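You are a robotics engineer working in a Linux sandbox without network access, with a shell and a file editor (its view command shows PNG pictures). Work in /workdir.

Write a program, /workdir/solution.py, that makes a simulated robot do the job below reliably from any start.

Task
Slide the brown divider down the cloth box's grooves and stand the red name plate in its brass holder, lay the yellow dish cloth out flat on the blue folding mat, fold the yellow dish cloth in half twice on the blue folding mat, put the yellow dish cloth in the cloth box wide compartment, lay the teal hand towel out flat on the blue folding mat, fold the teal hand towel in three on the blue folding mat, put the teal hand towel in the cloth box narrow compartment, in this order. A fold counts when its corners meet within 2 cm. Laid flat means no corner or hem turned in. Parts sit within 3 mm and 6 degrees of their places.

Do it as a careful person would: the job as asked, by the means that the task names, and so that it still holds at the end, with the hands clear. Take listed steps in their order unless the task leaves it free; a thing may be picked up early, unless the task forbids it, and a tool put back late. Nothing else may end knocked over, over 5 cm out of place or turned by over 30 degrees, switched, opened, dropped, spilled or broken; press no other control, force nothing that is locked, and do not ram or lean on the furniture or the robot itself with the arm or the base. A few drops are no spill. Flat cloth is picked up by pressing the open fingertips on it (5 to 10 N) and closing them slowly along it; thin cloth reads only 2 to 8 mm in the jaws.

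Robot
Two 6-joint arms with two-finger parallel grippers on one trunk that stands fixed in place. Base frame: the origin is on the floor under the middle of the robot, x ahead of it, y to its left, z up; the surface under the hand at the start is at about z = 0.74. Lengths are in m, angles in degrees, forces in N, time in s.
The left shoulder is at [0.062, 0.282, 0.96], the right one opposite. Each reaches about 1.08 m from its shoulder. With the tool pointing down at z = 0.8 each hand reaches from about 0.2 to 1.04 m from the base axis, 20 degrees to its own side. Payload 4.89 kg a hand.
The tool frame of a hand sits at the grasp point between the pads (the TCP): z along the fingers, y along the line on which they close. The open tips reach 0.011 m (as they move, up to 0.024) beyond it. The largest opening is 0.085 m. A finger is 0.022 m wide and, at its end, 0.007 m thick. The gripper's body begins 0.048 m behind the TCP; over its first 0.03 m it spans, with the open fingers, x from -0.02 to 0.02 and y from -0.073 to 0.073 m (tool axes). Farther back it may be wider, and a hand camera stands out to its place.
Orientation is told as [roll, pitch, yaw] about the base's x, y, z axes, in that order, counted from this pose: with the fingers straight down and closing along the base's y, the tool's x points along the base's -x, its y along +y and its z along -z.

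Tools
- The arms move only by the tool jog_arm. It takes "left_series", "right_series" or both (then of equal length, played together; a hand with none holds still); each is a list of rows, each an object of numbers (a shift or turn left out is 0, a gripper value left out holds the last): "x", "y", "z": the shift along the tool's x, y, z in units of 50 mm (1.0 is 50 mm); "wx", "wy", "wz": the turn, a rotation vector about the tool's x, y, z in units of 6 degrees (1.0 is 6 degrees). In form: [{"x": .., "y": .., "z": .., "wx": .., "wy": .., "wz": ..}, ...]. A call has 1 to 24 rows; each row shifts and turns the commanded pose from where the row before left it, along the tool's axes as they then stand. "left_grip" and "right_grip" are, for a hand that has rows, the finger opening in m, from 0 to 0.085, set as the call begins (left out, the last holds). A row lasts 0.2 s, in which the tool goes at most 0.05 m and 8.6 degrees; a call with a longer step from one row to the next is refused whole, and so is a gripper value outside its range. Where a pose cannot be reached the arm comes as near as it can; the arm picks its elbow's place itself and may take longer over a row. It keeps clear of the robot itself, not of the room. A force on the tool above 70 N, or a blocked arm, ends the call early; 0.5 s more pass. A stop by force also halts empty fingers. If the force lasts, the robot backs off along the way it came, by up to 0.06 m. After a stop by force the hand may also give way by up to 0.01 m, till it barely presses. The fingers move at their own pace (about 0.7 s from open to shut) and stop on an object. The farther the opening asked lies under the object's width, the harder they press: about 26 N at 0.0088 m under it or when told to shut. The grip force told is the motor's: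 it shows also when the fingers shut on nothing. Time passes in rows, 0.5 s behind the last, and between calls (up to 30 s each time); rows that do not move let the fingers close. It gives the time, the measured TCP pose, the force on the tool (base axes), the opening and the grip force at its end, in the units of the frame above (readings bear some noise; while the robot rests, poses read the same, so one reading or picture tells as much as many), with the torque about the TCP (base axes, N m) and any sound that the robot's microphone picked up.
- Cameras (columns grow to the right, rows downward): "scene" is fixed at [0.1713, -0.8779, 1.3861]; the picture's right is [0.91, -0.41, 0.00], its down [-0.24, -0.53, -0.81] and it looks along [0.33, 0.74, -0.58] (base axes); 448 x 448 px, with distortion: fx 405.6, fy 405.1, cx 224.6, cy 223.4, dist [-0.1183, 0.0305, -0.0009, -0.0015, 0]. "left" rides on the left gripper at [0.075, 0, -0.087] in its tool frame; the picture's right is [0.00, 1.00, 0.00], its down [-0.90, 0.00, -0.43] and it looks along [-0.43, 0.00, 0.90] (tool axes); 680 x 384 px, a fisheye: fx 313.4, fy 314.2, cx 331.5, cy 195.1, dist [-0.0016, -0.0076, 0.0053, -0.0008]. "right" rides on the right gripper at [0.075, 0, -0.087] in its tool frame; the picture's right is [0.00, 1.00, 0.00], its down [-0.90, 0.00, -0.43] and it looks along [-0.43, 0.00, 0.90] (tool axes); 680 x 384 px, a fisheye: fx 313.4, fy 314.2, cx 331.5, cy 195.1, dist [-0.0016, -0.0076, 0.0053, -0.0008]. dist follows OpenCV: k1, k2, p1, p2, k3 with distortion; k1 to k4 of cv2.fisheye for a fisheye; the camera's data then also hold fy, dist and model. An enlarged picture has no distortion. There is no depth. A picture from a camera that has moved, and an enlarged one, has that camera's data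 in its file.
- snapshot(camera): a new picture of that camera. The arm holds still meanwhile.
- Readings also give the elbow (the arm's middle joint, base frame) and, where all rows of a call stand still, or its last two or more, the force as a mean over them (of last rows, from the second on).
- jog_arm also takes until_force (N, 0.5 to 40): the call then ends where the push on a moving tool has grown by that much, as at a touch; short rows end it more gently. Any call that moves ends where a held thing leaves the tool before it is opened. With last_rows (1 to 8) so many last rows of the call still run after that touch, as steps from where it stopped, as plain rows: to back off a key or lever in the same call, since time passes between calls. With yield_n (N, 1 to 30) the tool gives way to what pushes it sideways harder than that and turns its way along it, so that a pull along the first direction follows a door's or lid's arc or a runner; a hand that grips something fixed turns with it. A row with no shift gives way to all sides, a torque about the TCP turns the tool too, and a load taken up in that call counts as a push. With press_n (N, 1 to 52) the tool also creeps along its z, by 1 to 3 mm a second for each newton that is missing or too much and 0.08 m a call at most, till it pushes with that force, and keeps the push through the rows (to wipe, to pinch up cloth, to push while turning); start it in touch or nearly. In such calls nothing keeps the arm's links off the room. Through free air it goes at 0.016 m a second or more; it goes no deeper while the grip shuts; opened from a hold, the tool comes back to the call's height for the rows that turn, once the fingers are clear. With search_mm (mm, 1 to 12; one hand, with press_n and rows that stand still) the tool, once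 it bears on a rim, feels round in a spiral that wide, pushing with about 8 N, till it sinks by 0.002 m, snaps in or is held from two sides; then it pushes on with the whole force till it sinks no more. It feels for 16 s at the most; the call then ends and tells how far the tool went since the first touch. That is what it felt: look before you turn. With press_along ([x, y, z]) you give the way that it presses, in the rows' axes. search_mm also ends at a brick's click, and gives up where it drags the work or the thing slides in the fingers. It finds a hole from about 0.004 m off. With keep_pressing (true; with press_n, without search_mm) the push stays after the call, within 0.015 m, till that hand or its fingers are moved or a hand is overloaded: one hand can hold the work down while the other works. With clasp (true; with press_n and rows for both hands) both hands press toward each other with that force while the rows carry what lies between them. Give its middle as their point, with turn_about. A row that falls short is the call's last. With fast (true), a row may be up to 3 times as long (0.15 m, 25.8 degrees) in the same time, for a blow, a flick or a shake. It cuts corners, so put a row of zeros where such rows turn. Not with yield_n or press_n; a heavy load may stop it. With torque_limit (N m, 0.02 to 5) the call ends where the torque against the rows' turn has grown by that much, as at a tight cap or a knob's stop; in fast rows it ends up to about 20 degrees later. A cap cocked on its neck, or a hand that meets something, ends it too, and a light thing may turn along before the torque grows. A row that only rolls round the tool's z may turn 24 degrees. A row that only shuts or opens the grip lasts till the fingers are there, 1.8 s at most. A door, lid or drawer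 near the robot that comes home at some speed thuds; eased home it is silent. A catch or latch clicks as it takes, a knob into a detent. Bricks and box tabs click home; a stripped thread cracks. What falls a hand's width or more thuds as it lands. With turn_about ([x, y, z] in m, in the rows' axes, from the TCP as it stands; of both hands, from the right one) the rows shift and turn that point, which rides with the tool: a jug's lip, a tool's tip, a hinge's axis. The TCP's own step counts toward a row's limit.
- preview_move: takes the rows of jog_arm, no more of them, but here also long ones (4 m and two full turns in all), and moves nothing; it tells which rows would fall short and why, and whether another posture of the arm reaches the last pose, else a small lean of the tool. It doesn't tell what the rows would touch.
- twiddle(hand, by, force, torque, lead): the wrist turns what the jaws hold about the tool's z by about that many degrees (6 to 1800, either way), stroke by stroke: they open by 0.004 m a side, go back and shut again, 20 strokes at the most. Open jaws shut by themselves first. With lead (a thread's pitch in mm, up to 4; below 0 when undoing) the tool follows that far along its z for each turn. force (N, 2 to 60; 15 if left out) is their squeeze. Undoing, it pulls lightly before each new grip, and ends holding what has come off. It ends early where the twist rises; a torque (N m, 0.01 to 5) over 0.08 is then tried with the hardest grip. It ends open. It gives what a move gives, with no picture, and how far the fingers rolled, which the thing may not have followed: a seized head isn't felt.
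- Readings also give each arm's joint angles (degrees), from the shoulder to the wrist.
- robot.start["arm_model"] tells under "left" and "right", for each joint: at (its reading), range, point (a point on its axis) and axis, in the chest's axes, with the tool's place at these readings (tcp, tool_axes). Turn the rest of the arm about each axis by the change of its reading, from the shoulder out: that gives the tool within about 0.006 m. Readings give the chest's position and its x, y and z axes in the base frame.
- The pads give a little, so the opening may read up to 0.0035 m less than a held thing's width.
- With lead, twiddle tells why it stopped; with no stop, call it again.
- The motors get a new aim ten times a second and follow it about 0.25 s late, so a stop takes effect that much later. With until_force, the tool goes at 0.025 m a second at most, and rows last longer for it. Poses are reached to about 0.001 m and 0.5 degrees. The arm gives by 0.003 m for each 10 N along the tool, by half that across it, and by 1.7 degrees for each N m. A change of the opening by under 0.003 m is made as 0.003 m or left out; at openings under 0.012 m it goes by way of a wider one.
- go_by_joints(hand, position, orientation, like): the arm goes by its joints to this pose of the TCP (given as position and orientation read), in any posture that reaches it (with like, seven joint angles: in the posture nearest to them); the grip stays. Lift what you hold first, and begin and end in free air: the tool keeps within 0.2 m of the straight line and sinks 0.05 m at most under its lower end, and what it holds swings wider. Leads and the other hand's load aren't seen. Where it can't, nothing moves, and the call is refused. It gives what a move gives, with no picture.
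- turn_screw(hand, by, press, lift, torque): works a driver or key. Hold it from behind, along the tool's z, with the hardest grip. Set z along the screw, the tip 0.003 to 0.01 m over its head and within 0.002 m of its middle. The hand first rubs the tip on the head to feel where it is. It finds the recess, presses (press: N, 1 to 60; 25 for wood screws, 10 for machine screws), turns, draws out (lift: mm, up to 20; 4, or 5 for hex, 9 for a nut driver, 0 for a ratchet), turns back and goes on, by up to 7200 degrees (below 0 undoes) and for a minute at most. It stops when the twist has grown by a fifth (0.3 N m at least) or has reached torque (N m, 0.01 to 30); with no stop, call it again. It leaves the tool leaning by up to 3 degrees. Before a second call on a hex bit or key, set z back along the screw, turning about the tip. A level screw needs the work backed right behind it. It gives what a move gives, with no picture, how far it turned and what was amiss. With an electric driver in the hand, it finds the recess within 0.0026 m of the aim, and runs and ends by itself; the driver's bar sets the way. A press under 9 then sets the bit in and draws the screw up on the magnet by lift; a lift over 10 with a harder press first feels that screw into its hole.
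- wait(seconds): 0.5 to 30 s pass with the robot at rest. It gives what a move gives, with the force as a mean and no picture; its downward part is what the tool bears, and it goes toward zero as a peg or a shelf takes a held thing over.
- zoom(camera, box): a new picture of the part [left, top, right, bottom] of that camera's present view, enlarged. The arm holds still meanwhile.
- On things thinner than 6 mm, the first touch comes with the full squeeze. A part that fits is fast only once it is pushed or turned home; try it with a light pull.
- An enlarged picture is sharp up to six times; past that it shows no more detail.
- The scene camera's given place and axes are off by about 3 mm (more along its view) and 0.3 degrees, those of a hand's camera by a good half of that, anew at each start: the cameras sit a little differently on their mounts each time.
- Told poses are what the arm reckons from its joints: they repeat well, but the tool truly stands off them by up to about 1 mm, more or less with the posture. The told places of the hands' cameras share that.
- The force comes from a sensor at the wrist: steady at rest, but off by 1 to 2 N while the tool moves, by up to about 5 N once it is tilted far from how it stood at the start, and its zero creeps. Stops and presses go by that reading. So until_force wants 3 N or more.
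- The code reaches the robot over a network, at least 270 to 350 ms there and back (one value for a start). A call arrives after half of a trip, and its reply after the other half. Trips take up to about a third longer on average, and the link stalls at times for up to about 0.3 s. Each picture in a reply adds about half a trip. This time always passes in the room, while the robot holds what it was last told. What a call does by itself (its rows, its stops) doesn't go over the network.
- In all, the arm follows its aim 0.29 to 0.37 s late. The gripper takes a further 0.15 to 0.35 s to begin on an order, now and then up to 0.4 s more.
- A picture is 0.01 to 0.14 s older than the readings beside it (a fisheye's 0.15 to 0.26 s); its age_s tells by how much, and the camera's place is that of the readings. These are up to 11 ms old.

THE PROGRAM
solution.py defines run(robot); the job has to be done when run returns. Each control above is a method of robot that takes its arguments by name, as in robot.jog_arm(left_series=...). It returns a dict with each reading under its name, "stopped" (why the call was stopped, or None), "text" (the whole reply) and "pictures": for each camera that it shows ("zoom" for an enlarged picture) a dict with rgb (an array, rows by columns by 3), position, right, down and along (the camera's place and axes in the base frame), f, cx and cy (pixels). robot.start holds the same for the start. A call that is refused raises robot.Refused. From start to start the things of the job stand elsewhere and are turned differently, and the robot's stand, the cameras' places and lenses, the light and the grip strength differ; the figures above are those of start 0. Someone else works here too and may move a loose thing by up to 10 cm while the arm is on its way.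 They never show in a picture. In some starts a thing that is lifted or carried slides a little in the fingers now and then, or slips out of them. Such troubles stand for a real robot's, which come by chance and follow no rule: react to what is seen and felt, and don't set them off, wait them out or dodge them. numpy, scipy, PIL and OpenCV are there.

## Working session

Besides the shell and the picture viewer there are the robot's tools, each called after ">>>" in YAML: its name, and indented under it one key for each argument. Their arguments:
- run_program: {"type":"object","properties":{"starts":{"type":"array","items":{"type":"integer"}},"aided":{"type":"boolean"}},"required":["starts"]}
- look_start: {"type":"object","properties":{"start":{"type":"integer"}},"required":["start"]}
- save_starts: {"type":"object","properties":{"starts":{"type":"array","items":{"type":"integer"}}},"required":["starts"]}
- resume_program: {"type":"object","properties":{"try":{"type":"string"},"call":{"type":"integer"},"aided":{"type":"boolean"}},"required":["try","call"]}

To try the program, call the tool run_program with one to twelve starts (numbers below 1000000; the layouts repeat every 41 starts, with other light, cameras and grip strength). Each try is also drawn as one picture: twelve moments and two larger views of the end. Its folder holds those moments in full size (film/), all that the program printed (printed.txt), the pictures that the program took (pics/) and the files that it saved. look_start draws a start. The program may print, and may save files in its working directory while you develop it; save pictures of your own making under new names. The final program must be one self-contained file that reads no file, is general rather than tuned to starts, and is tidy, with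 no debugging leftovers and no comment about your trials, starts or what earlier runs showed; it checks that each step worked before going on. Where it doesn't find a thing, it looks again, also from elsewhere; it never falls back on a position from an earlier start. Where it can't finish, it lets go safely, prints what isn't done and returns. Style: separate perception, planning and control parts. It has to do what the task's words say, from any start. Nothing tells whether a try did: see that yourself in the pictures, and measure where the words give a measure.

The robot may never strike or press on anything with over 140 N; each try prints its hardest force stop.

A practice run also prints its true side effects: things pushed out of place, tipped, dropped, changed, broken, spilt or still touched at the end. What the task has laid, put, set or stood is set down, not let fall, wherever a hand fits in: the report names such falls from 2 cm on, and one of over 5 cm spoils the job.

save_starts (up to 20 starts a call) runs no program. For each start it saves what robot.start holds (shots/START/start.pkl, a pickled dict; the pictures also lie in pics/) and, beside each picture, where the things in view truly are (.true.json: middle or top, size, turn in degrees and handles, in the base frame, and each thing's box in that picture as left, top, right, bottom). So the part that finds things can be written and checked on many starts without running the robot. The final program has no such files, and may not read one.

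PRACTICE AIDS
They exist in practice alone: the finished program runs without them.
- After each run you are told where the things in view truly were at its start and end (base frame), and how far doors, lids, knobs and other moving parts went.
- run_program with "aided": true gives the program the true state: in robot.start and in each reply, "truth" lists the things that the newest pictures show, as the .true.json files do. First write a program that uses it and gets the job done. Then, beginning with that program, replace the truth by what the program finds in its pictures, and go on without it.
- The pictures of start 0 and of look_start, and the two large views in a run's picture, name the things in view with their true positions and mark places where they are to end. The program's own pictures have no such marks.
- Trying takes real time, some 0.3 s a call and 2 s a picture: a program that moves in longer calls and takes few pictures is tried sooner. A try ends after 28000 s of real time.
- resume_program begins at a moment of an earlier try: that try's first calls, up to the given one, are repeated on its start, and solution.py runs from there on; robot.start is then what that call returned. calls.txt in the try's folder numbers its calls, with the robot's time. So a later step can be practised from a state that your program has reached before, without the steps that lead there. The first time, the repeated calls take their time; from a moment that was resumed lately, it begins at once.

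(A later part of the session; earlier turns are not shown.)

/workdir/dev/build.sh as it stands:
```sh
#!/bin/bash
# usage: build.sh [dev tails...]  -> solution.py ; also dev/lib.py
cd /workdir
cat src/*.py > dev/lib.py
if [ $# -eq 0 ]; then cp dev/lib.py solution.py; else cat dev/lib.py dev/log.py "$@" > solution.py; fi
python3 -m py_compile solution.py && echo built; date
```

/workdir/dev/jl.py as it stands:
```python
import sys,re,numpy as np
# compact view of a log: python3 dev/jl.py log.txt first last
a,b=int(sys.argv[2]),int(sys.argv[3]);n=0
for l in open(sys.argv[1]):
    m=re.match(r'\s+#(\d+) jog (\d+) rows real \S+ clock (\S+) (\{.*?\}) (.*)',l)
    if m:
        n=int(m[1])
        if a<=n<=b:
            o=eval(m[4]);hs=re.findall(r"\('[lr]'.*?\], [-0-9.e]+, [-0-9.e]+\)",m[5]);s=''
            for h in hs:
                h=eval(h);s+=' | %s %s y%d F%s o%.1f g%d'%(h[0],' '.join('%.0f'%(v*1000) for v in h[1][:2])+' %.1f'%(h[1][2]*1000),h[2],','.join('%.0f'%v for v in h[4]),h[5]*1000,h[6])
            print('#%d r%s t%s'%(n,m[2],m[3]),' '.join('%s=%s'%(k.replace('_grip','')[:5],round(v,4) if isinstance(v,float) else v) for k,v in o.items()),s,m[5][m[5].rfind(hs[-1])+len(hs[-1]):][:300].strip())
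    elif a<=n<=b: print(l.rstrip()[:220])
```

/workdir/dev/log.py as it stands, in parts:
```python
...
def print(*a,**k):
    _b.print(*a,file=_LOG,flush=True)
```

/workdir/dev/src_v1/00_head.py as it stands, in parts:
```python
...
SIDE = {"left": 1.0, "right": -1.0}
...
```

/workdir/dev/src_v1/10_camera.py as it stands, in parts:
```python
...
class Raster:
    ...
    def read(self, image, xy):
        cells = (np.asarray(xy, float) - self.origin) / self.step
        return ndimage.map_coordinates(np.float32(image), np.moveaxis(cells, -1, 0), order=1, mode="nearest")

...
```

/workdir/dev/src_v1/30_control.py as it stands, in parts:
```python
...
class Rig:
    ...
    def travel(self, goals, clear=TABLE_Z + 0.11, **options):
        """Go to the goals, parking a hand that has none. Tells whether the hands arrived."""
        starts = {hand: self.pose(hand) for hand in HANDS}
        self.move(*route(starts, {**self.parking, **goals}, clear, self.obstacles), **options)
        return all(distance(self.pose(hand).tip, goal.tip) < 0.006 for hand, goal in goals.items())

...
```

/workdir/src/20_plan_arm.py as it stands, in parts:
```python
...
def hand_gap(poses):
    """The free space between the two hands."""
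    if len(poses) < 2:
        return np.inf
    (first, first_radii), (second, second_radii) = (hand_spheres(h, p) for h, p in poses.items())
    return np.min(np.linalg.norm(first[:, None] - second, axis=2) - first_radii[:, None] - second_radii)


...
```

```bash
cd /workdir && cat src/26_plan_cloth.py src/30_control.py
```

```text
# =============================================================================
# Planning: cloth
# =============================================================================

LAYER = 0.0013                        # thickness of one layer of cloth
FINGERTIP = 0.007                     # thickness of a finger's end
PINCH_OPENING, RELEASE_OPENING = 0.048, 0.022
HEM_DEPTH = 0.040
SIDE_INSET = 0.028
LEAST_PINCH_GAP = 0.10


@dataclass
class Pinch:
    """Both fingertips stand on the cloth, and gather a ridge at `point` as they shut along `across`."""
    point: np.ndarray
    across: np.ndarray
    opening: float = PINCH_OPENING
    layers: int = 1

    @property
    def yaw(self):
        return bearing(self.across) + 90.0

    @property
    def pose(self):
        return Pose(at_height(self.point, MAT_Z + self.layers * LAYER), self.yaw, opening=self.opening)

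    def held(self, xy, height, turn=0.0, lean=(0.0, 0.0)):
        return Pose(at_height(xy, MAT_Z + height), self.yaw + turn, np.array(lean))


def vertex_pinch(vertex, toward):
    """A pinch at a vertex, across the leg that points most nearly toward a place."""
    if vertex.angle > 125.0:
        return Pinch(vertex.point + (HEM_DEPTH + 0.002) * vertex.inward, vertex.inward)
    way = int(np.argmax([leg @ (toward - vertex.point) for leg in vertex.legs]))
    inset = SIDE_INSET + 0.02 * ramp(vertex.angle, 85.0, 45.0)
    across = left_of(vertex.legs[way]) * (1, -1)[way]
    return Pinch(vertex.point + inset * vertex.legs[way] + HEM_DEPTH * across, across)


def opening_pairs(cloth, shape):
    """Pairs of pinches by which the lifted cloth should fall more open, as (merit, pinches)."""
    options = []
    count = len(shape.outline)
    for vertex, way in product(shape.vertices, (1, -1)):
        steps = shape.edge_end(vertex, way)
        end = (vertex.index + way * steps) % count
        rim = shape.rim.take(vertex.index + way * np.arange(min(steps, 80)), mode="wrap")
        hem = vertex.cornerness * (0.4 + 0.6 * ramp(np.median(rim), 0.014, 0.006))
        length = distance(vertex.point, shape.outline[end])
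        if length > cloth.side + 0.015:
            continue
        mates = [v for v in shape.vertices if abs(wrap(v.index - end, period=count)) < 8]
        if mates:
            merit = hem * (1.0 + 2.0 * ramp(length, 0.1, cloth.side) + mates[0].cornerness)
            mate = vertex_pinch(mates[0], vertex.point)
        else:
            end = (end - way * 20) % count
            merit = hem * (1.0 + 2.0 * ramp(length - 0.02, 0.1, cloth.side))
            mate = Pinch(shape.outline[end] + HEM_DEPTH * shape.inward[end], shape.inward[end])
        options.append((merit, [vertex_pinch(vertex, shape.outline[end]), mate]))
    for first, second in combinations(shape.vertices, 2):
        length = distance(first.point, second.point)
        merit = sum(0.4 * v.cornerness + 0.15 * ramp(v.blunt, 0.005, 0.002) for v in (first, second))
        merit += 0.4 * ramp(length, 0.1, 0.3)
        if length < cloth.side + 0.015:
            merit += 1.2 * first.cornerness * second.cornerness
        options.append((merit, [vertex_pinch(first, second.point), vertex_pinch(second, first.point)]))
    return options


def hem_pairs(cloth, shape):
    """Pairs of pinches at the ends of each side of a cloth that lies mostly open, as (merit, pinches)."""
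    corners = [min(shape.vertices, key=lambda v: distance(v.point, corner) - 0.03 * v.cornerness + 4 * v.blunt)
               for corner in shape.bounds.corners()]
    options = []
    for first, second in zip(corners, corners[1:] + corners[:1]):
        merit = 3.0 * ramp(distance(first.point, second.point), 0.7 * cloth.side, 0.97 * cloth.side)
        merit += first.cornerness + second.cornerness + 0.3 * abs(unit(first.point - second.point)[1])
        options.append((merit, [vertex_pinch(first, second.point), vertex_pinch(second, first.point)]))
    return options


def lifting_options(cloth, shape):
    """Sets of one or two pinches to lift a cloth by and lay it down more open, the most promising first."""
    mostly_open = shape.area > 0.66 * cloth.side ** 2
    pairs = (hem_pairs if mostly_open else opening_pairs)(cloth, shape)
    options = [(merit, pinches) for merit, pinches in pairs
               if distance(pinches[0].point, pinches[1].point) >= LEAST_PINCH_GAP]
    options += [(0.5 * vertex.cornerness + 0.1 * ramp(vertex.blunt, 0.005, 0.002), [vertex_pinch(vertex, shape.centre)])
                for vertex in shape.vertices]
    return [pinches for _, pinches in sorted(options, key=lambda option: -option[0])]


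def dragging_track(cloth, pinch, site):
    """Let the cloth hang from one pinch, then draw it out across the site."""
    places = [(pinch.point, 0.18), (site.world([-0.06, 0.19]), 1.27 * cloth.side), (site.world([-0.02, -0.11]), 0.012)]
    return [pinch.pose] + [pinch.held(xy, height) for xy, height in places]


def hanging_tracks(cloth, pinches, site):
    """Lift the cloth by two pinches till it hangs over the site, the hands side by side."""
    line = pinches[0].point - pinches[1].point
    middle = pinches[1].point + line / 2
    turn = wrap(site.yaw + 90.0 - bearing(line), period=180.0)
    height = cloth.side + 0.02
    tracks = []
    for pinch, sign in zip(pinches, (1, -1)):
        twist = turn + wrap(bearing(line) - pinch.yaw, period=180.0)
        track = [pinch.pose]
        for share, z in ((0.0, 0.08), (0.25, 0.2), (0.5, height), (0.75, height), (1.0, height)):
            xy = middle + share * (site.world([-0.03, 0.0]) - middle)
            xy = xy + sign * np.linalg.norm(line) / 2 * direction(bearing(line) + share * turn)
            track.append(pinch.held(xy, z, share * twist))
        tracks.append(track)
    return tracks


def laying_path(cloth, hanging, site, way):
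    """From hanging taut between the hands, draw the cloth down onto the site, away from the robot if way is 1.

    The last step goes a little backward, so that the hem beyond the pinches lands pointing outward.
    """
    gap = distance(hanging["left"].tip, hanging["right"].tip) - 0.003
    middle = max(0.0, gap / 2 - 0.135)
    end = cloth.side / 2 - HEM_DEPTH - 0.035
    profile = ((-0.19, cloth.side), (-0.18, cloth.side - 0.06), (end - 0.03, 0.035), (end + 0.014, 0.018), (end, 0.005))
    return [{hand: within_reach(hand, replace(pose, tip=at_height(site.world([way * x, middle + SIDE[hand] * gap / 2]),
                                                                  MAT_Z + z)), spare=0.008)
             for hand, pose in hanging.items()} for x, z in profile]


def crease_pinches(sheet, side, share, layers, opening=PINCH_OPENING):
    """Pinches at both ends of the line that runs along a side, that share of the way to the opposite one."""
    near, far = np.array(sheet.ends(side)), np.array(sheet.ends(side + 2))[::-1]
    start, end = near + share * (far - near)
    along = unit(end - start)
    return [Pinch(point, left_of(along), opening, layers) for point in (start + SIDE_INSET * along, end - SIDE_INSET * along)]


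def landing_profile(length, ridge):
    """Places (ahead of the middle of where it is to lie, height, lean) that lay a hanging fold down."""
    hang = length - ridge
    end = length / 2 - ridge
    return [(end - hang - 0.05, hang + 0.025, 0.0), (end - hang - 0.035, hang + 0.002, 0.0),
            (end - hang + 0.005, hang - 0.02, 5.0), (end - 0.02, 0.022, 25.0), (end, 0.011, 30.0)]


def halving(sheet, side, layers, goal, opening=PINCH_OPENING):
    """Lift the cloth by its middle line so that the halves hang together, and lay it down, that side trailing."""
    pinches = crease_pinches(sheet, side, 0.5, layers, opening)
    length = (sheet.lengths[side - 1] + sheet.lengths[(side + 1) % 4]) / 4
    middle = (pinches[0].point + pinches[1].point) / 2
    turn = wrap(goal.yaw - bearing(pinches[0].across), period=90.0)
    way = direction(bearing(pinches[0].across) + turn)
    tracks = []
    for pinch, sign in zip(pinches, (1, -1)):
        base = goal.centre + sign * distance(pinch.point, middle) * left_of(way)
        tracks.append([pinch.pose, pinch.held(pinch.point, length + 0.015)]
                      + [pinch.held(base + x * way, z, turn, lean * way) for x, z, lean in landing_profile(length, opening / 2)])
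    return pinches, tracks, way


def pleating(sheet, side):
    """Lift the line a third in from a side and lay it on the opposite hem, which folds the cloth in three."""
    pinches = crease_pinches(sheet, side, 1 / 3, 1)
    tracks = []
    for pinch, hem in zip(pinches, crease_pinches(sheet, side, 1.0, 1)):
        way = pinch.across
        travel = hem.point - pinch.opening * way - pinch.point
        arc = [((1 - direction(a)[0]) / 2, direction(a)[1]) for a in np.linspace(0.0, 180.0, 9)[1:]]
        tracks.append([pinch.pose] + [pinch.held(pinch.point + share * travel, 0.036 * rise + 0.012 * share, 0.0, 30.0 * share * way)
                                      for share, rise in arc])
    return pinches, tracks, pinches[0].across



# =============================================================================
# Control
# =============================================================================

ROW_SECONDS, ROW_SHIFT, ROW_TURN, ROWS_PER_CALL = 0.2, 0.05, 6.0, 24


class Rig:
    """The robot's calls, in terms of poses and pictures."""

    def __init__(self, robot):
        self.robot = robot
        self.readings = dict(robot.start)
        self.cast = {hand: np.zeros(2) for hand in HANDS}
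        self.lens = {}
        self.parking = {hand: self.pose(hand) for hand in HANDS}
        self.obstacles = []

    def _call(self, control, **arguments):
        reply = getattr(self.robot, control)(**arguments)
        self.readings.update(reply)
        return reply

    def pose(self, hand):
        turn = Rotation.from_euler("xyz", self.readings[hand + "_orientation"], degrees=True)
        pose = Pose.from_tool(np.array(self.readings[hand + "_position"], float), turn.as_matrix() @ TOOL_DOWN)
        return replace(pose, yaw=wrap(pose.yaw, around=arm_plane(hand, pose)[0]), opening=self.opening(hand))

    def opening(self, hand):
        return self.readings[hand + "_opening"]

    def force(self, hand):
        return np.array(self.readings[hand + "_ft_force"], float)

    def snapshot(self, hand):
        self.lens[hand] = self._call("snapshot", camera=hand)["pictures"][hand]
        return Picture(self.lens[hand], self.cast[hand])

    def close_up(self, hand, points):
        """An enlarged picture of the part of the view that holds the points."""
        if hand not in self.lens:
            self.snapshot(hand)
        pose = self.pose(hand)
        cos, sin = direction(CAMERA_TILT)
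        right, down, along = np.array([[0, 1, 0], [-cos, 0, -sin], [-sin, 0, cos]]) @ pose.axes.T
        camera = Picture({**self.lens[hand], "position": pose.tcp + pose.axes @ CAMERA_MOUNT,
                          "right": right, "down": down, "along": along})
        pixels = camera.project(points)
        size = np.array(camera.rgb.shape[1::-1])
        low = np.clip(np.floor(pixels.min(axis=0)), 0, size - 40)
        high = np.clip(np.ceil(pixels.max(axis=0)), low + 40, size)
        reply = self._call("zoom", camera=hand, box=[int(v) for v in (*low, *high)])
        return Picture(reply["pictures"]["zoom"], self.cast[hand])

    @staticmethod
    def _rows(poses):
        rows = []
        for before, after in zip(poses, poses[1:]):
            shift = before.axes.T @ (after.tcp - before.tcp) / ROW_SHIFT
            turn = Rotation.from_matrix(before.axes.T @ after.axes).as_rotvec(degrees=True) / ROW_TURN
            rows.append(dict(zip(("x", "y", "z", "wx", "wy", "wz"), map(float, (*shift, *turn)))))
        return rows

    @staticmethod
    def _steps(start, waypoints, speed):
        """The waypoints cut into steps of one row each, all hands in time with each other."""
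        steps = []
        for goal in waypoints:
            count = 0
            for hand in goal:
                turn = np.hypot(goal[hand].yaw - start[hand].yaw, distance(goal[hand].lean, start[hand].lean))
                way = max(distance(goal[hand].tip, start[hand].tip), distance(goal[hand].tcp, start[hand].tcp))
                count = max(count, int(np.ceil(way / (speed * ROW_SECONDS) - 0.02)), int(np.ceil(turn / 7.5 - 0.02)))
            steps += [{hand: start[hand].toward(goal[hand], k / count) for hand in goal} for k in range(1, count + 1)]
            start = goal
        return steps or [start]

    def move(self, *waypoints, speed=0.23, grip=None, **options):
        """Go through waypoints, each {hand: Pose}. Tells why the robot stopped early, if it did."""
        hands = list(waypoints[0])
        while waypoints:
            start = {hand: self.pose(hand) for hand in hands}
            steps = self._steps(start, waypoints, speed)
            now, waypoints = steps[:ROWS_PER_CALL], steps[ROWS_PER_CALL:]
            series = {hand: self._rows([start[hand]] + [step[hand] for step in now]) for hand in hands}
            stopped = self._jog(series, grip, options)
            if stopped:
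                return stopped
        return None

    def hold(self, hands, rows=1, grip=None, **options):
        """Stand still for some rows, to work the fingers or to press."""
        return self._jog({hand: [{"z": 0.0}] * rows for hand in hands}, grip, options)

    def _jog(self, series, grip, options):
        arguments = {hand + "_series": rows for hand, rows in series.items()}
        if grip is not None:
            grips = grip if isinstance(grip, dict) else dict.fromkeys(series, grip)
            arguments.update({hand + "_grip": float(opening) for hand, opening in grips.items()})
        return self._call("jog_arm", **arguments, **options)["stopped"]

    def shift(self, hands, xy=(0.0, 0.0), z=0.0, **options):
        return self.move({hand: self.pose(hand).shifted(xy, z) for hand in hands}, **options)

    def travel(self, goals, clear=TABLE_Z + 0.11, **options):
        """Go to the goals, parking a hand that has none. Tells whether the hands arrived."""
        starts = {hand: self.pose(hand) for hand in HANDS}
        self.move(*route(starts, {**self.parking, **goals}, clear, self.obstacles), **options)
        return all(distance(self.pose(hand).tip, goal.tip) < 0.006 for hand, goal in goals.items())

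    def touch_down(self, hand, lowest, force=4.0):
        """Lower the hand till it bears on something. Tells whether it did."""
        return bool(self.move({hand: self.pose(hand).at(lowest)}, speed=0.02, until_force=force))
```

```bash
cd /workdir && cat src/32_cloth_hands.py src/42_job_cloth.py dev/common.py dev/t13.py dev/hook.py dev/rec.py dev/b.sh dev/show.sh
```

```text
PINCH_FORCE, SMOOTHING_FORCE = 7.0, 3.0


class ClothHands:
    """Pinching, carrying and releasing cloth."""

    def __init__(self, rig):
        self.rig = rig

    def holding(self, hands):
        return all(0.0008 < self.rig.opening(hand) < 0.02 for hand in hands)

    def bear_down(self, hands, force):
        for rows in (5, 3, 3, 3):
            self.rig.hold(hands, rows=rows, press_n=force)
            if all(self.rig.force(hand)[2] > 0.6 * force for hand in hands):
                return

    def pinch(self, poses, force=PINCH_FORCE):
        """Press the open fingers on the cloth and shut them."""
        rig = self.rig
        above = {hand: pose.shifted(z=0.005) for hand, pose in poses.items()}
        if not rig.travel(above, grip={hand: pose.opening for hand, pose in poses.items()}):
            return False
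        self.bear_down(poses, force)
        rig.hold(poses, rows=2, grip=0.0, press_n=force)
        if self.holding(poses):
            return True
        rig.hold(poses, rows=2, grip={hand: pose.opening for hand, pose in poses.items()}, press_n=SMOOTHING_FORCE)
        return False

    def carry(self, path, speed=0.2):
        """Follow the path; tells whether the cloth is still held at its end."""
        stopped = self.rig.move(*path, speed=speed)
        return not stopped and self.holding(path[0])

    def stretch(self, widest):
        """Draw the hands apart till the cloth between them is taut."""
        poses = {hand: self.rig.pose(hand) for hand in HANDS}
        line = (poses["left"].tip - poses["right"].tip)[:2]
        shift = unit(line) * max(widest - np.linalg.norm(line), 0.0) / 2
        self.rig.move({hand: pose.shifted(SIDE[hand] * shift) for hand, pose in poses.items()},
                      speed=0.025, until_force=3.0)
        return self.holding(HANDS)

    def unpinch(self, shifts):
        """Undo the pinches: open the fingers while they bear on the cloth, then draw it by the shifts."""
        rig = self.rig
        self.bear_down(shifts, SMOOTHING_FORCE)
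        rig.hold(shifts, rows=2, grip=PINCH_OPENING + 0.004, press_n=SMOOTHING_FORCE)
        rig.move({hand: rig.pose(hand).shifted(shift) for hand, shift in shifts.items()}, speed=0.03, press_n=SMOOTHING_FORCE)

    def release(self, shifts):
        """Open the fingers and wipe the pinched ridge over by the shifts."""
        rig = self.rig
        rig.hold(shifts, grip={hand: rig.opening(hand) + RELEASE_OPENING for hand in shifts})
        rig.move({hand: rig.pose(hand).shifted(shift, 0.006) for hand, shift in shifts.items()}, speed=0.08)

    def put_down(self, mat):
        """Lay whatever a hand still holds down on the mat."""
        rig = self.rig
        hands = [hand for hand in HANDS if self.holding([hand])]
        if not hands:
            return
        middle = np.mean([rig.pose(hand).tip[:2] for hand in hands], axis=0)
        shift = mat.world(np.clip(mat.local(middle), -0.06, 0.06)) - middle
        goals = {hand: within_reach(hand, replace(rig.pose(hand).shifted(shift).at(MAT_Z + 0.02), lean=np.zeros(2)))
                 for hand in hands}
        rig.travel(goals)
        rig.hold(hands, grip=0.035)



class ClothJob:
    """Lays one cloth flat, folds it and stows it, looking at it after every move."""

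    def __init__(self, rig, mat, cloth):
        self.rig, self.mat, self.cloth = rig, mat, cloth
        self.hands = ClothHands(rig)
        self.site = replace(mat, centre=mat.world([0.0, -0.018]))
        self.shape = None
        self.force = PINCH_FORCE

    def look(self, region=None, z=MAT_Z):
        """Measure the cloth from above, following it if it is not within the region."""
        rig = self.rig
        region = self.mat.corners(0.03) if region is None else region
        for _ in range(4):
            hand = "left" if region[:, 1].mean() > 0.0 else "right"
            views = stereo_viewpoints(hand, region, z)
            rig.travel({hand: views[0]})
            rough = spot_cloth(self.cloth, rig.snapshot(hand), self.mat)
            if rough is None:
                raise StepFailed(f"the {self.cloth.name} is not to be seen")
            frame = np.concatenate([rough + 0.02 * direction(angle) for angle in (0, 90, 180, 270)])
            in_view = rough[:, 0].min() > region[:, 0].min() and rough[:, 0].max() < region[:, 0].max()
            if in_view and abs(frame[:, 1].mean() - region[:, 1].mean()) < 0.1:
                break
            region = frame
        pictures = []
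        for view in views:
            if pictures:
                rig.move({hand: view})
            pictures.append(rig.close_up(hand, at_height(frame, z + 0.005)))
        self.shape = measure_cloth(self.cloth, pictures, frame, z)
        return self.shape

    def handle(self, pinches, tracks, way, speed=0.15):
        """Pinch, follow the tracks and let go. Tells whether the cloth stayed in the fingers."""
        path = assign_hands(tracks, self.rig.obstacles)
        if path is None or not self.hands.pinch(path[0], self.force):
            return False
        if not self.hands.carry(path[1:], speed):
            self.hands.put_down(self.mat)
            return False
        self.hands.release(dict.fromkeys(path[0], 0.03 * way))
        return True

    def spread(self, pinches, path):
        hands = self.hands
        if not hands.pinch(path[0]):
            return False
        line = (path[0]["left"].tip - path[0]["right"].tip)[:2]
        way = 1.0 if sum(pinch.across for pinch in pinches) @ left_of(line) > 0 else -1.0
        if hands.carry(path[1:]) and hands.stretch(1.41 * self.cloth.side):
            laying = laying_path(self.cloth, {hand: self.rig.pose(hand) for hand in HANDS}, self.site, way)
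            if hands.carry(laying[:1]) and hands.carry(laying[1:-1], 0.17) and hands.carry(laying[-1:], 0.05):
                hands.unpinch({hand: np.array([0.035 * way, 0.003 * SIDE[hand]]) @ self.site.axes for hand in HANDS})
                return True
        hands.put_down(self.mat)
        return False

    def lift_and_lay(self, tried):
        """Lift the cloth by the most promising pinches not yet tried, and lay it down again."""
        for pinches in lifting_options(self.cloth, self.shape):
            if any(len(old) == len(pinches) and all(min(distance(p.point, q.point) for q in old) < 0.015 for p in pinches)
                   for old in tried):
                continue
            single = len(pinches) == 1
            tracks = ([dragging_track(self.cloth, pinches[0], self.site)] if single
                      else hanging_tracks(self.cloth, pinches, self.site))
            path = assign_hands(tracks, self.rig.obstacles)
            if path:
                done = self.handle(pinches, tracks, -self.site.axes[1] / 3, 0.22) if single else self.spread(pinches, path)
                return [] if done else tried + [pinches]
        raise StepFailed(f"the {self.cloth.name} offers no edge to take it by")

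    def lies_flat(self):
        sheet = Sheet(self.shape.outline)
        return (self.shape.area > 0.95 * self.cloth.side ** 2 and sheet.corner_dents.max() < 0.008
                and sheet.side_dents.max() < 0.007 and self.mat.overhang(sheet.outline).max() < 0.0)

    def flatten(self):
        tried = []
        for _ in range(7):
            if self.lies_flat():
                return
            tried = self.lift_and_lay(tried)
            self.look()
        if not self.lies_flat():
            raise StepFailed(f"the {self.cloth.name} does not lie flat")


def setup(robot):
    rig=Rig(robot)
    rig.move({h:Pose(np.array([0.55,0.17*SIDE[h]-0.05,1.12]),0.0,np.array([3.0,0])) for h in HANDS})
    pics={h:rig.snapshot(h) for h in HANDS}
    mat=find_mat(pics.values());print(mat,truth(rig,'blue'))
    for h in HANDS: rig.cast[h]=colour_cast(pics[h],mat)
    box=Rect(mat.world([0.0075,-0.35]),np.array([.312,.296]),0.0)
    rig.obstacles=[Obstacle(Rect(box.world(c),np.array(z),0.0),t) for c,z,t in (((0,.145),(.312,.006),.776),((0,-.145),(.312,.006),.776),((.153,0),(.006,.296),.776),((-.153,0),(.006,.296),.776),((-.0335,0),(.006,.28),.791),((.1635,0),(.006,.06),.816))]
    rig.obstacles+=[Obstacle(Rect(mat.world([0.3,0.835]),np.array([.8,.6]),0.0),2.0),Obstacle(Rect(mat.world([0.6,0]),np.array([.4,3]),0.0),2.0)]
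    rig.parking={h:parking_pose(h,mat) for h in HANDS}
    return rig,mat,box
def begin(rig,mat,cloth):
    J=ClothJob(rig,mat,cloth)
    rig.travel({'left':Pose(np.array([0.55,0.12,1.12]),0.0,np.array([3.0,0]))})
    rough=spot_cloth(cloth,rig.snapshot('left'),mat)
    J.look(Rect.around(rough).corners(0.02)-[0,0.05])
    return J
def note(t):
    REC['last']['note']+=t+' ';print('NOTE',t)
def resume_setup(robot,mx,my):
    rig=Rig(robot)
    mat=Rect(np.array([mx,my]),np.array([.35,.37]),0.0)
    box=Rect(mat.world([0.0075,-0.35]),np.array([.312,.296]),0.0)
    rig.obstacles=[Obstacle(Rect(box.world(c),np.array(z),0.0),t) for c,z,t in (((0,.145),(.312,.006),.776),((0,-.145),(.312,.006),.776),((.153,0),(.006,.296),.776),((-.153,0),(.006,.296),.776),((-.0335,0),(.006,.28),.791),((.1635,0),(.006,.06),.816))]
    rig.parking={h:parking_pose(h,mat) for h in HANDS}
    for h in HANDS: rig.cast[h]=colour_cast(rig.snapshot(h),mat)
    return rig,mat,box
def tipshot(rig,h,r=0.045):
    t=rig.pose(h).tip
    keep(rig.close_up(h,t+r*np.array([[1,1,0],[1,-1,0],[-1,1,0],[-1,-1,0],[0,0,1]])).data)
def staged(J,pinches,tracks,way,at=(1,),speed=0.15,half=0.13):
    rig=J.rig;H=J.hands
    REC['last']['pinches']+=[(p.point,left_of(p.across)) for p in pinches];_dump()
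    path=assign_hands(tracks,rig.obstacles)
    mid=lambda:np.mean([rig.pose(h).tip for h in path[0]],axis=0)*[1,1,0.5]+[0,0,0.37]
    ok=H.pinch(path[0],J.force);side(rig,mid(),half)
    if not ok: return False
    last=1
    for k in list(at)+[len(path)-1]:
        H.carry(path[last:k+1],speed);last=k+1;side(rig,mid(),half)
    H.release(dict.fromkeys(path[0],0.03*way))
    return True
def halving_edge(sheet, side, layers, goal, opening, edge_x):
    pinches = crease_pinches(sheet, side, 0.5, layers, opening)
    length = (sheet.lengths[side - 1] + sheet.lengths[(side + 1) % 4]) / 4
    middle = (pinches[0].point + pinches[1].point) / 2
    turn = wrap(goal.yaw - bearing(pinches[0].across), period=180.0)
    way = direction(bearing(pinches[0].across) + turn)
    tracks = []
    e=edge_x-goal.centre[0];end=length/2-opening/2
    for pinch, sign in zip(pinches, (1, -1)):
        base = goal.centre + sign * distance(pinch.point, middle) * left_of(way)
        tracks.append([pinch.pose, pinch.held(pinch.point, length + 0.015)]
                      + [pinch.held(base + [x,0], z, turn) for x, z in ((e-0.07,length+0.015),(e-0.07,0.035),(e+0.03,0.025),(end,0.016))])
    return pinches, tracks, np.array([1.0,0])
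def creep_shut(rig,h,inward,force=5.0,step=0.008):
    while rig.opening(h)>0.016:
        o=rig.opening(h);n=max(o-step,0.013)
        rig.move({h:rig.pose(h).shifted(inward*(o-n)/2)},speed=0.012,grip=n,press_n=force)
        if rig.opening(h)>o-0.002: break
    rig.hold([h],rows=2,grip=0.0,press_n=force)
def let_go(rig,hands,o=0.05):
    rig.hold(hands,grip=o)
    rig.shift(hands,z=0.06)
def stow_yellow(J,box,bite=0.045,shots=True):
    rig=J.rig;H=J.hands
    comp=Rect(box.world([0.06,0]),np.array([.179,.28]),0.0)
    sheet=Sheet(J.shape.outline);k=sheet.side_facing([1,0]);note('stow')
    w=bite+0.01;pinch=Pinch(np.mean(sheet.ends(k),axis=0)+(bite-w/2)*sheet.inward(k),sheet.inward(k),w,8)
    p0=pinch.point+pinch.across*(w-0.013)/2;turn=wrap(90-bearing(pinch.across))
    R=comp.centre[0]-p0[0]
    track=[pinch.pose]+[pinch.held(p0+[R*np.sin(a),-0.08*(1-np.cos(a))],0.025,turn*a/np.pi*2) for a in np.linspace(0,np.pi/2,5)]
    track+=[pinch.held(comp.centre+[0,y],z,turn) for y,z in ((0.19,0.06),(0.11,0.06),(0.03,0.03),(-0.06,0.02))]
    path=assign_hands([track],rig.obstacles);h=list(path[0])[0]
    rig.travel({h:path[0][h].shifted(z=0.015)},grip=w);H.bear_down([h],5.0);shots and tipshot(rig,h,0.06)
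    creep_shut(rig,h,pinch.across);shots and tipshot(rig,h,0.06)
    H.carry(path[1:6],0.1);shots and side(rig,rig.pose(h).tip,0.15)
    H.carry(path[6:8],0.1);shots and side(rig,rig.pose(h).tip,0.15)
    H.carry(path[8:],0.1);shots and side(rig,rig.pose(h).tip,0.15)
    let_go(rig,[h])
    J.look(comp.corners(0.02),BOX_FLOOR_Z)
def fold2(J,stagger=0.010,lean=10.0,w=0.056,spine_in=0.010,shots=True):
    rig=J.rig;H=J.hands;mat=J.mat
    sheet=Sheet(J.shape.outline);note('fold2')
    k=sheet.side_facing([0,1])
    a=np.mean(sheet.ends(k),axis=0);b=np.mean(sheet.ends(k+2),axis=0);u=unit(b-a);yaw=bearing(u)
    L=Pose(at_height(a+0.004*u,MAT_Z+0.004),yaw+180,opening=w)
    R=Pose(at_height(b-(spine_in-stagger/2)*u,MAT_Z+0.022),yaw,opening=w)
    rig.travel({'left':L,'right':R},grip=w)
    H.bear_down(['left'],3.5)
    rig.shift(['left'],stagger*u,speed=0.02,press_n=3.5)
    rig.move({'left':replace(rig.pose('left'),lean=-lean*u).shifted(z=0.0015),'right':R.at(MAT_Z+0.003)})
    H.bear_down(HANDS,7.0);shots and tipshot(rig,'left',0.05)
    rig.hold(HANDS,rows=2,grip=0.0,press_n=7.0)
    if shots: tipshot(rig,'left',0.05);tipshot(rig,'right',0.05)
    P={h:rig.pose(h) for h in HANDS};gap=distance(P['left'].tip[:2],P['right'].tip[:2])
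    at=lambda x,z:{h:Pose(at_height(mat.world([x,SIDE[h]*gap/2]),MAT_Z+z),90*SIDE[h],np.array([0,lean*(h=='left')])) for h in HANDS}
    H.carry([{h:P[h].at(MAT_Z+0.15) for h in HANDS},at(-0.26,0.15)]);shots and side(rig,at_height(mat.world([-0.26,0]),0.83),0.15)
    H.carry([at(-0.26,0.035),at(-0.16,0.025),at(-0.015,0.016)],0.12);shots and side(rig,rig.pose('right').tip,0.15)
    let_go(rig,HANDS)
@guarded
def run(robot):
    rig,mat,box=resume_setup(robot,0.67,-0.13)
    J=ClothJob(rig,mat,DISH_CLOTH);H=J.hands
    near=lambda: J.look(Rect(J.site.centre,np.array([.3,.3]),0.0).corners(0.02))
    near();fold2(J);near();stow_yellow(J,box)

import pickle, time, traceback
def truth(rig,name):
    for t in rig.readings.get('truth',[]) or []:
        if t['name'].startswith(name): return t
def tc(rig,name):
    t=truth(rig,name)
    return t and (t['own_corners'],t['lies_open'],t['top_z'])
def guarded(f):
    def run(robot):
        try: f(robot)
        except Exception:
            print(traceback.format_exc());_b.print(traceback.format_exc()[-400:])
    return run
NCALL=[0]
_oc=Rig._call
def _lc(self,control,**a):
    t=time.time();r=_oc(self,control,**a);NCALL[0]+=1
    if control=='jog_arm':
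        hs=[h for h in HANDS if h+'_series' in a]
        print('  #%d jog %d rows real %.1f clock %.1f'%(NCALL[0],len(a[hs[0]+'_series']),time.time()-t,r['clock']),{k:v for k,v in a.items() if 'series' not in k},*[(h[0],self.pose(h).tip.round(4).tolist(),round(float(self.pose(h).yaw),1),self.pose(h).lean.round(1).tolist(),r[h+'_ft_force'],r[h+'_opening'],r[h+'_grasp_force']) for h in hs],('TOUCH '+r['stopped'][11:32] if 'as much as' in (r['stopped'] or '') else (r['stopped'] or '')[:200]),[l[:260] for l in r['text'].split('\n') if not l.startswith(('left_','right_','chest','clock')) and not (r['stopped'] and r['stopped'][:25] in l)] or '')
    return r
Rig._call=_lc

def side(rig,point,half=0.07):
    if 'scene' not in rig.lens: rig.lens['scene']=rig._call('snapshot',camera='scene')['pictures']['scene']
    d=rig.lens['scene']
    A=np.array([d['right'],d['down'],d['along']]);s=A@(np.array(point)-d['position'])
    u=s[:2]/s[2];r2=u@u;u=u*(1+d['dist'][0]*r2+d['dist'][1]*r2*r2)
    c=np.array([d['cx'],d['cy']])+d['f']*u;w=max(20,d['f']*half/s[2])
    box=[int(np.clip(v,0,448)) for v in (*(c-w),*(c+w))]
    try: keep(rig._call('zoom',camera='scene',box=box)['pictures']['zoom'])
    except Exception as e: print('side',e)
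def keep(d):
    im=np.asarray(d['rgb']).astype(np.float32);im=np.clip(im*(215/np.percentile(im,99)),0,255).astype(np.uint8)
    cv2.imwrite('shot%03d.jpg'%NCALL[0],im[:,:,::-1])
# records every cloth look (with truth when aided) and the pinches that follow it
REC={'n':0,'last':None}
def _dump():
    r=REC['last'];pickle.dump(r,open('look_%02d.pkl'%r['n'],'wb'))
_mc=measure_cloth
def measure_cloth(cloth,pictures,region,z):
    sh=_mc(cloth,pictures,region,z)
    rig=REC['rig']
    pics=[{**p.data,'rgb':cv2.imencode('.jpg',np.asarray(p.data['rgb']),[1,98,cv2.IMWRITE_JPEG_SAMPLING_FACTOR,cv2.IMWRITE_JPEG_SAMPLING_FACTOR_444])[1].tobytes()} for p in pictures]
    cast=-np.log(pictures[0].rgb[0,0]/(np.asarray(pictures[0].data['rgb'])[0,0]+2.0))[[0,2]]
    REC['last']=dict(n=REC['n'],pics=pics,cast=cast,frame=region,cloth=cloth.name,truth=truth(rig,cloth.name),call=NCALL[0],z=z,pinches=[],note='')
    REC['n']+=1;_dump()
    if sh is not None:
        s=Sheet(sh.outline)
        print('LOOK',REC['n']-1,cloth.name[0],'call',NCALL[0],'area %.3f'%(sh.area/cloth.side**2),'len',(s.lengths*1000).round(),'cd',(s.corner_dents*1000).round(),'sd',(s.side_dents*1000).round(),tc(rig,cloth.name))
    return sh
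def _wrap(name):
    f=getattr(ClothJob,name)
    def g(self,pinches,*a,**k):
        REC['last']['pinches']+=[(p.point,left_of(p.across)) for p in pinches];_dump()
        r=f(self,pinches,*a,**k)
        REC['last']['note']+=name[0]+('' if r else '!FAIL');_dump();print('ACT',name,len(pinches),r)
        return r
    setattr(ClothJob,name,g)
for _n in ('handle','spread'): _wrap(_n)
_ri=Rig.__init__
def _ri2(self,robot):
    _ri(self,robot);REC['rig']=self
Rig.__init__=_ri2
#!/bin/bash
cd /workdir; dev/build.sh dev/hook.py dev/rec.py dev/common.py "$@"
#!/bin/bash
# montage of the newest resume run: looks + zooms not belonging to looks
cd /workdir; d=$(ls -d runs/* | sort | tail -1); date; echo $d
grep -E "LOOK|TRIAL|NOTE|Error|FAILED" $d/log.txt | cut -c1-220
python3 - $d ${1:-6} ${2:-300} ${3:-0.18} <<'P'
import sys,glob,json;sys.path.insert(0,'dev')
from looks import *
d=sys.argv[1];px=int(sys.argv[3])
ims=[draw(f,px,float(sys.argv[4])) for f in sorted(glob.glob(d+'/look*.pkl'))]
for f in sorted(glob.glob(d+'/shot*.jpg')):
    im=cv2.resize(cv2.imread(f),(px,px),interpolation=cv2.INTER_AREA);cv2.putText(im,f.split('shot')[1][:-4],(3,12),0,0.45,(0,255,0),1);ims.append(im)
mont(ims,int(sys.argv[2]),'/tmp/m.png')
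P
```

```bash
cd /workdir && python3 - <<'P'
s=open('dev/common.py').read()
s=s.replace("MAT_Z+0.004),yaw+180,opening=w)","MAT_Z+0.004),yaw,opening=w)").replace("MAT_Z+0.022),yaw,opening=w)","MAT_Z+0.022),yaw+180,opening=w)").replace(",90*SIDE[h],np.array([0,lean",",-90*SIDE[h],np.array([0,lean")
s=s.replace("    rig.travel({'left':L,'right':R},grip=w)\n","    print('gap',hand_gap({'left':L,'right':R}));assert hand_gap({'left':L,'right':R})>0.015\n    rig.travel({'left':L,'right':R},grip=w)\n")
open('dev/common.py','w').write(s)
P
dev/b.sh dev/t13.py
```

```text
built
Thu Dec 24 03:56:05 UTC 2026
```

>>> resume_program:
  try: "runs/023_start17"
  call: 71
  aided: true

```text
start 17: the program ran to its end; ended at 226 s after 66 calls; force stops 0; side effects: none; picture: runs/026_start17/film.png
truly, at the start (base frame, m): brown divider middle [0.89, -0.248, 0.768], turned -91.0 degrees; red name plate middle [0.95, -0.248, 0.781], turned -91.0 degrees; yellow dish cloth middle [0.609, 0.177, 0.758], its own corners [[0.587, 0.185, 0.741], [0.597, 0.119, 0.741], [0.644, 0.171, 0.741], [0.604, 0.275, 0.742]], 25% lying open; blue folding mat top [0.67, -0.13, 0.742], turned -90.0 degrees; cloth box wide compartment top [0.737, -0.48, 0.746], turned -90.0 degrees; teal hand towel middle [0.86, 0.166, 0.755], its own corners [[0.894, 0.255, 0.765], [0.931, 0.177, 0.741], [0.938, 0.064, 0.741], [0.764, 0.152, 0.741]], 38% lying open; cloth box narrow compartment top [0.583, -0.48, 0.746], turned -90.0 degrees; cloth box middle [0.685, -0.48, 0.758], turned -90.0 degrees
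truly, at the end (base frame, m): brown divider middle [0.89, -0.248, 0.768], turned -91.0 degrees; red name plate middle [0.95, -0.248, 0.781], turned -91.0 degrees; yellow dish cloth middle [0.699, -0.421, 0.757], its own corners [[0.797, -0.398, 0.749], [0.802, -0.482, 0.748], [0.698, -0.305, 0.777], [0.648, -0.274, 0.743]], 44% lying open; blue folding mat top [0.67, -0.13, 0.742], turned -90.0 degrees; cloth box wide compartment top [0.738, -0.48, 0.746], turned -90.0 degrees; teal hand towel middle [0.86, 0.166, 0.755], its own corners [[0.894, 0.255, 0.765], [0.931, 0.177, 0.741], [0.938, 0.064, 0.741], [0.764, 0.152, 0.741]], 38% lying open; cloth box narrow compartment top [0.584, -0.48, 0.746], turned -90.0 degrees; cloth box middle [0.685, -0.48, 0.758], turned -90.0 degrees; slotted rest middle [0.92, -0.248, 0.749], turned -91.0 degrees
```

```bash
cd /workdir && dev/show.sh 5 300; d=$(ls -d runs/* | sort | tail -1); python3 dev/jl.py $d/log.txt 8 45
```

```text
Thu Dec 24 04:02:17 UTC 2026
runs/026_start17
LOOK 0 y call 9 area 0.504 len [285. 140. 287. 143.] cd [0. 7. 5. 1.] sd [1. 4. 1. 1.] ([[0.822, -0.069, 0.743], [0.538, -0.067, 0.746], [0.545, -0.067, 0.743], [0.828, -0.103, 0.743]], 0.51, 0.765)
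NOTE fold2
LOOK 1 y call 35 area 0.371 len [128. 179. 188. 235.] cd [ 3.  1. 32. 59.] sd [ 3. 18. 44. 39.] ([[0.528, -0.083, 0.748], [0.539, -0.067, 0.745], [0.471, -0.179, 0.751], [0.47, -0.188, 0.737]], 0.38, 0.766)
NOTE stow
LOOK 2 y call 66 area 0.485 len [166. 250. 138. 292.] cd [10. 51. 10. 11.] sd [35. 34.  3.  4.] ([[0.797, -0.398, 0.749], [0.802, -0.482, 0.748], [0.698, -0.305, 0.777], [0.648, -0.274, 0.743]], 0.44, 0.784)
#8 r3 t129.0   | r 656 -157 1080.3 y0 F-0,-0,0 o24.4 g0 ["right joints allow a turn about the tool's z of: [160.0, -180.0]"]
LOOK 0 y call 9 area 0.504 len [285. 140. 287. 143.] cd [0. 7. 5. 1.] sd [1. 4. 1. 1.] ([[0.822, -0.069, 0.743], [0.538, -0.067, 0.746], [0.545, -0.067, 0.743], [0.828, -0.103, 0.743]], 0.51, 0.765)
NOTE fold2
gap 0.05194788727940578
#10 r16 t134.4 left=0.056 right=0.056  | l 678 -71 744.1 y-91 F1,0,0 o55.9 g0 | r 676 -204 764.5 y88 F0,-0,0 o56.4 g0 ["left joints allow a turn about the tool's z of: [110.0, -230.0]", "right joints allow a turn about the tool's z of: [250.0, -90.0]"]
#11 r5 t136.4 press=3.5  | l 677 -71 740.8 y-91 F1,0,2 o55.9 g0 ["left joints allow a turn about the tool's z of: [110.0, -230.0]"]
#12 r3 t138.1 press=3.5  | l 678 -71 740.5 y-91 F0,1,5 o56.4 g0 ["left joints allow a turn about the tool's z of: [110.0, -230.0]"]
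#13 r3 t139.7 press=3.5  | l 677 -81 740.9 y-91 F0,1,4 o56.4 g0 ["left joints allow a turn about the tool's z of: [110.0, -230.0]"]
#14 r2 t141.1   | l 677 -80 741.1 y-91 F1,-0,3 o55.9 g0 | r 675 -203 745.0 y88 F0,-0,0 o56.4 g0 ["left joints allow a turn about the tool's z of: [110.0, -240.0]", "right joints allow a turn about the tool's z of: [250.0, -90.0]"]
#15 r5 t143.1 press=7.0  | l 677 -80 740.7 y-91 F0,0,7 o56.4 g1 | r 676 -203 739.3 y88 F-1,-1,8 o56.7 g1 ["left joints allow a turn about the tool's z of: [110.0, -240.0]", "right joints allow a turn about the tool's z of: [250.0, -90.0]"]
#17 r2 t149.9 left=0.0 right=0.0 press=7.0  | l 677 -80 745.2 y-91 F1,-1,6 o9.1 g31 | r 675 -203 744.1 y89 F-2,0,7 o2.9 g7 ["left joints allow a turn about the tool's z of: [110.0, -240.0]", "right joints allow a turn about the tool's z of: [250.0, -90.0]"]
#20 r11 t154.2   | l 410 -69 889.4 y-90 F1,0,0 o9.1 g31 | r 410 -191 888.3 y90 F0,-0,0 o2.3 g6 ["left joints allow a turn about the tool's z of: [120.0, -220.0]", "right joints allow a turn about the tool's z of: [250.0, -100.0]"]
#23 r17 t159.7   | l 654 -69 758.4 y-90 F0,0,1 o9.1 g31 | r 654 -191 756.9 y90 F-0,-0,0 o2.3 g6 ["left joints allow a turn about the tool's z of: [110.0, -230.0]", "right joints allow a turn about the tool's z of: [250.0, -90.0]"]
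#25 r1 t162.2 left=0.05 right=0.05  | l 654 -69 758.3 y-90 F0,0,1 o49.9 g0 | r 654 -191 757.1 y90 F-0,-0,0 o50.4 g0 ["left joints allow a turn about the tool's z of: [110.0, -230.0]", "right joints allow a turn about the tool's z of: [250.0, -90.0]"]
#26 r2 t163.6   | l 654 -69 818.1 y-90 F0,0,0 o49.9 g0 | r 654 -191 817.2 y90 F-0,0,-0 o50.4 g0 ["left joints allow a turn about the tool's z of: [110.0, -230.0]", "right joints allow a turn about the tool's z of: [250.0, -90.0]"]
#27 r14 t167.5   | l 470 169 999.7 y0 F1,0,-0 o49.9 g0 | r 723 -148 1066.7 y0 F0,-0,0 o50.4 g0 ["left joints allow a turn about the tool's z of: [190.0, -160.0]", "right joints allow a turn about the tool's z of: [160.0, -180.0]"]
#29 r4 t169.9   | l 470 170 999.7 y0 F1,-0,-0 o49.9 g0 | r 635 -178 917.0 y0 F0,-0,0 o50.4 g0 ["left joints allow a turn about the tool's z of: [190.0, -160.0]", "right joints allow a turn about the tool's z of: [160.0, -180.0]"]
#32 r2 t172.4   | r 624 -237 921.0 y0 F0,0,-0 o50.4 g0 ["right joints allow a turn about the tool's z of: [170.0, -180.0]"]
#34 r2 t174.4   | r 598 -184 929.3 y0 F0,-0,-0 o50.4 g0 ["right joints allow a turn about the tool's z of: [160.0, -180.0]"]
LOOK 1 y call 35 area 0.371 len [128. 179. 188. 235.] cd [ 3.  1. 32. 59.] sd [ 3. 18. 44. 39.] ([[0.528, -0.083, 0.748], [0.539, -0.067, 0.745], [0.471, -0.179, 0.751], [0.47, -0.188, 0.737]], 0.38, 0.766)
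NOTE stow
#36 r19 t180.8 left=0.055 right=0.055  | l 470 170 999.9 y0 F1,-0,0 o54.9 g0 | r 636 -95 767.0 y126 F0,-0,0 o55.1 g0 ["left joints allow a turn about the tool's z of: [190.0, -160.0]", "right joints allow a turn about the tool's z of: [280.0, -60.0]"]
#37 r5 t182.9 press=5.0  | r 636 -95 758.0 y126 F0,-0,1 o55.1 g0 ["right joints allow a turn about the tool's z of: [280.0, -60.0]"]
#38 r3 t184.5 press=5.0  | r 636 -95 752.4 y126 F1,0,-0 o55.1 g0 ["right joints allow a turn about the tool's z of: [280.0, -60.0]"]
#39 r3 t186.1 press=5.0  | r 636 -95 746.5 y126 F0,-0,0 o55.1 g0 ["right joints allow a turn about the tool's z of: [280.0, -60.0]"]
#40 r3 t187.7 press=5.0  | r 636 -95 741.0 y126 F0,-0,1 o55.6 g0 ["right joints allow a turn about the tool's z of: [280.0, -60.0]"]
#42 r2 t189.7 right=0.0476 press=5.0  | r 635 -96 741.7 y126 F3,2,8 o44.7 g2 ["right joints allow a turn about the tool's z of: [280.0, -60.0]"]
#43 r2 t191.7 right=0.0367 press=5.0  | r 632 -99 743.1 y126 F4,2,7 o35.1 g1 ["right joints allow a turn about the tool's z of: [280.0, -60.0]"]
#44 r2 t193.8 right=0.0271 press=5.0  | r 628 -101 743.9 y126 F3,2,7 o25.5 g0 ["right joints allow a turn about the tool's z of: [280.0, -60.0]"]
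#45 r2 t195.9 right=0.0175 press=5.0  | r 624 -104 744.3 y126 F2,2,6 o14.3 g0 ["right joints allow a turn about the tool's z of: [280.0, -60.0]"]
```

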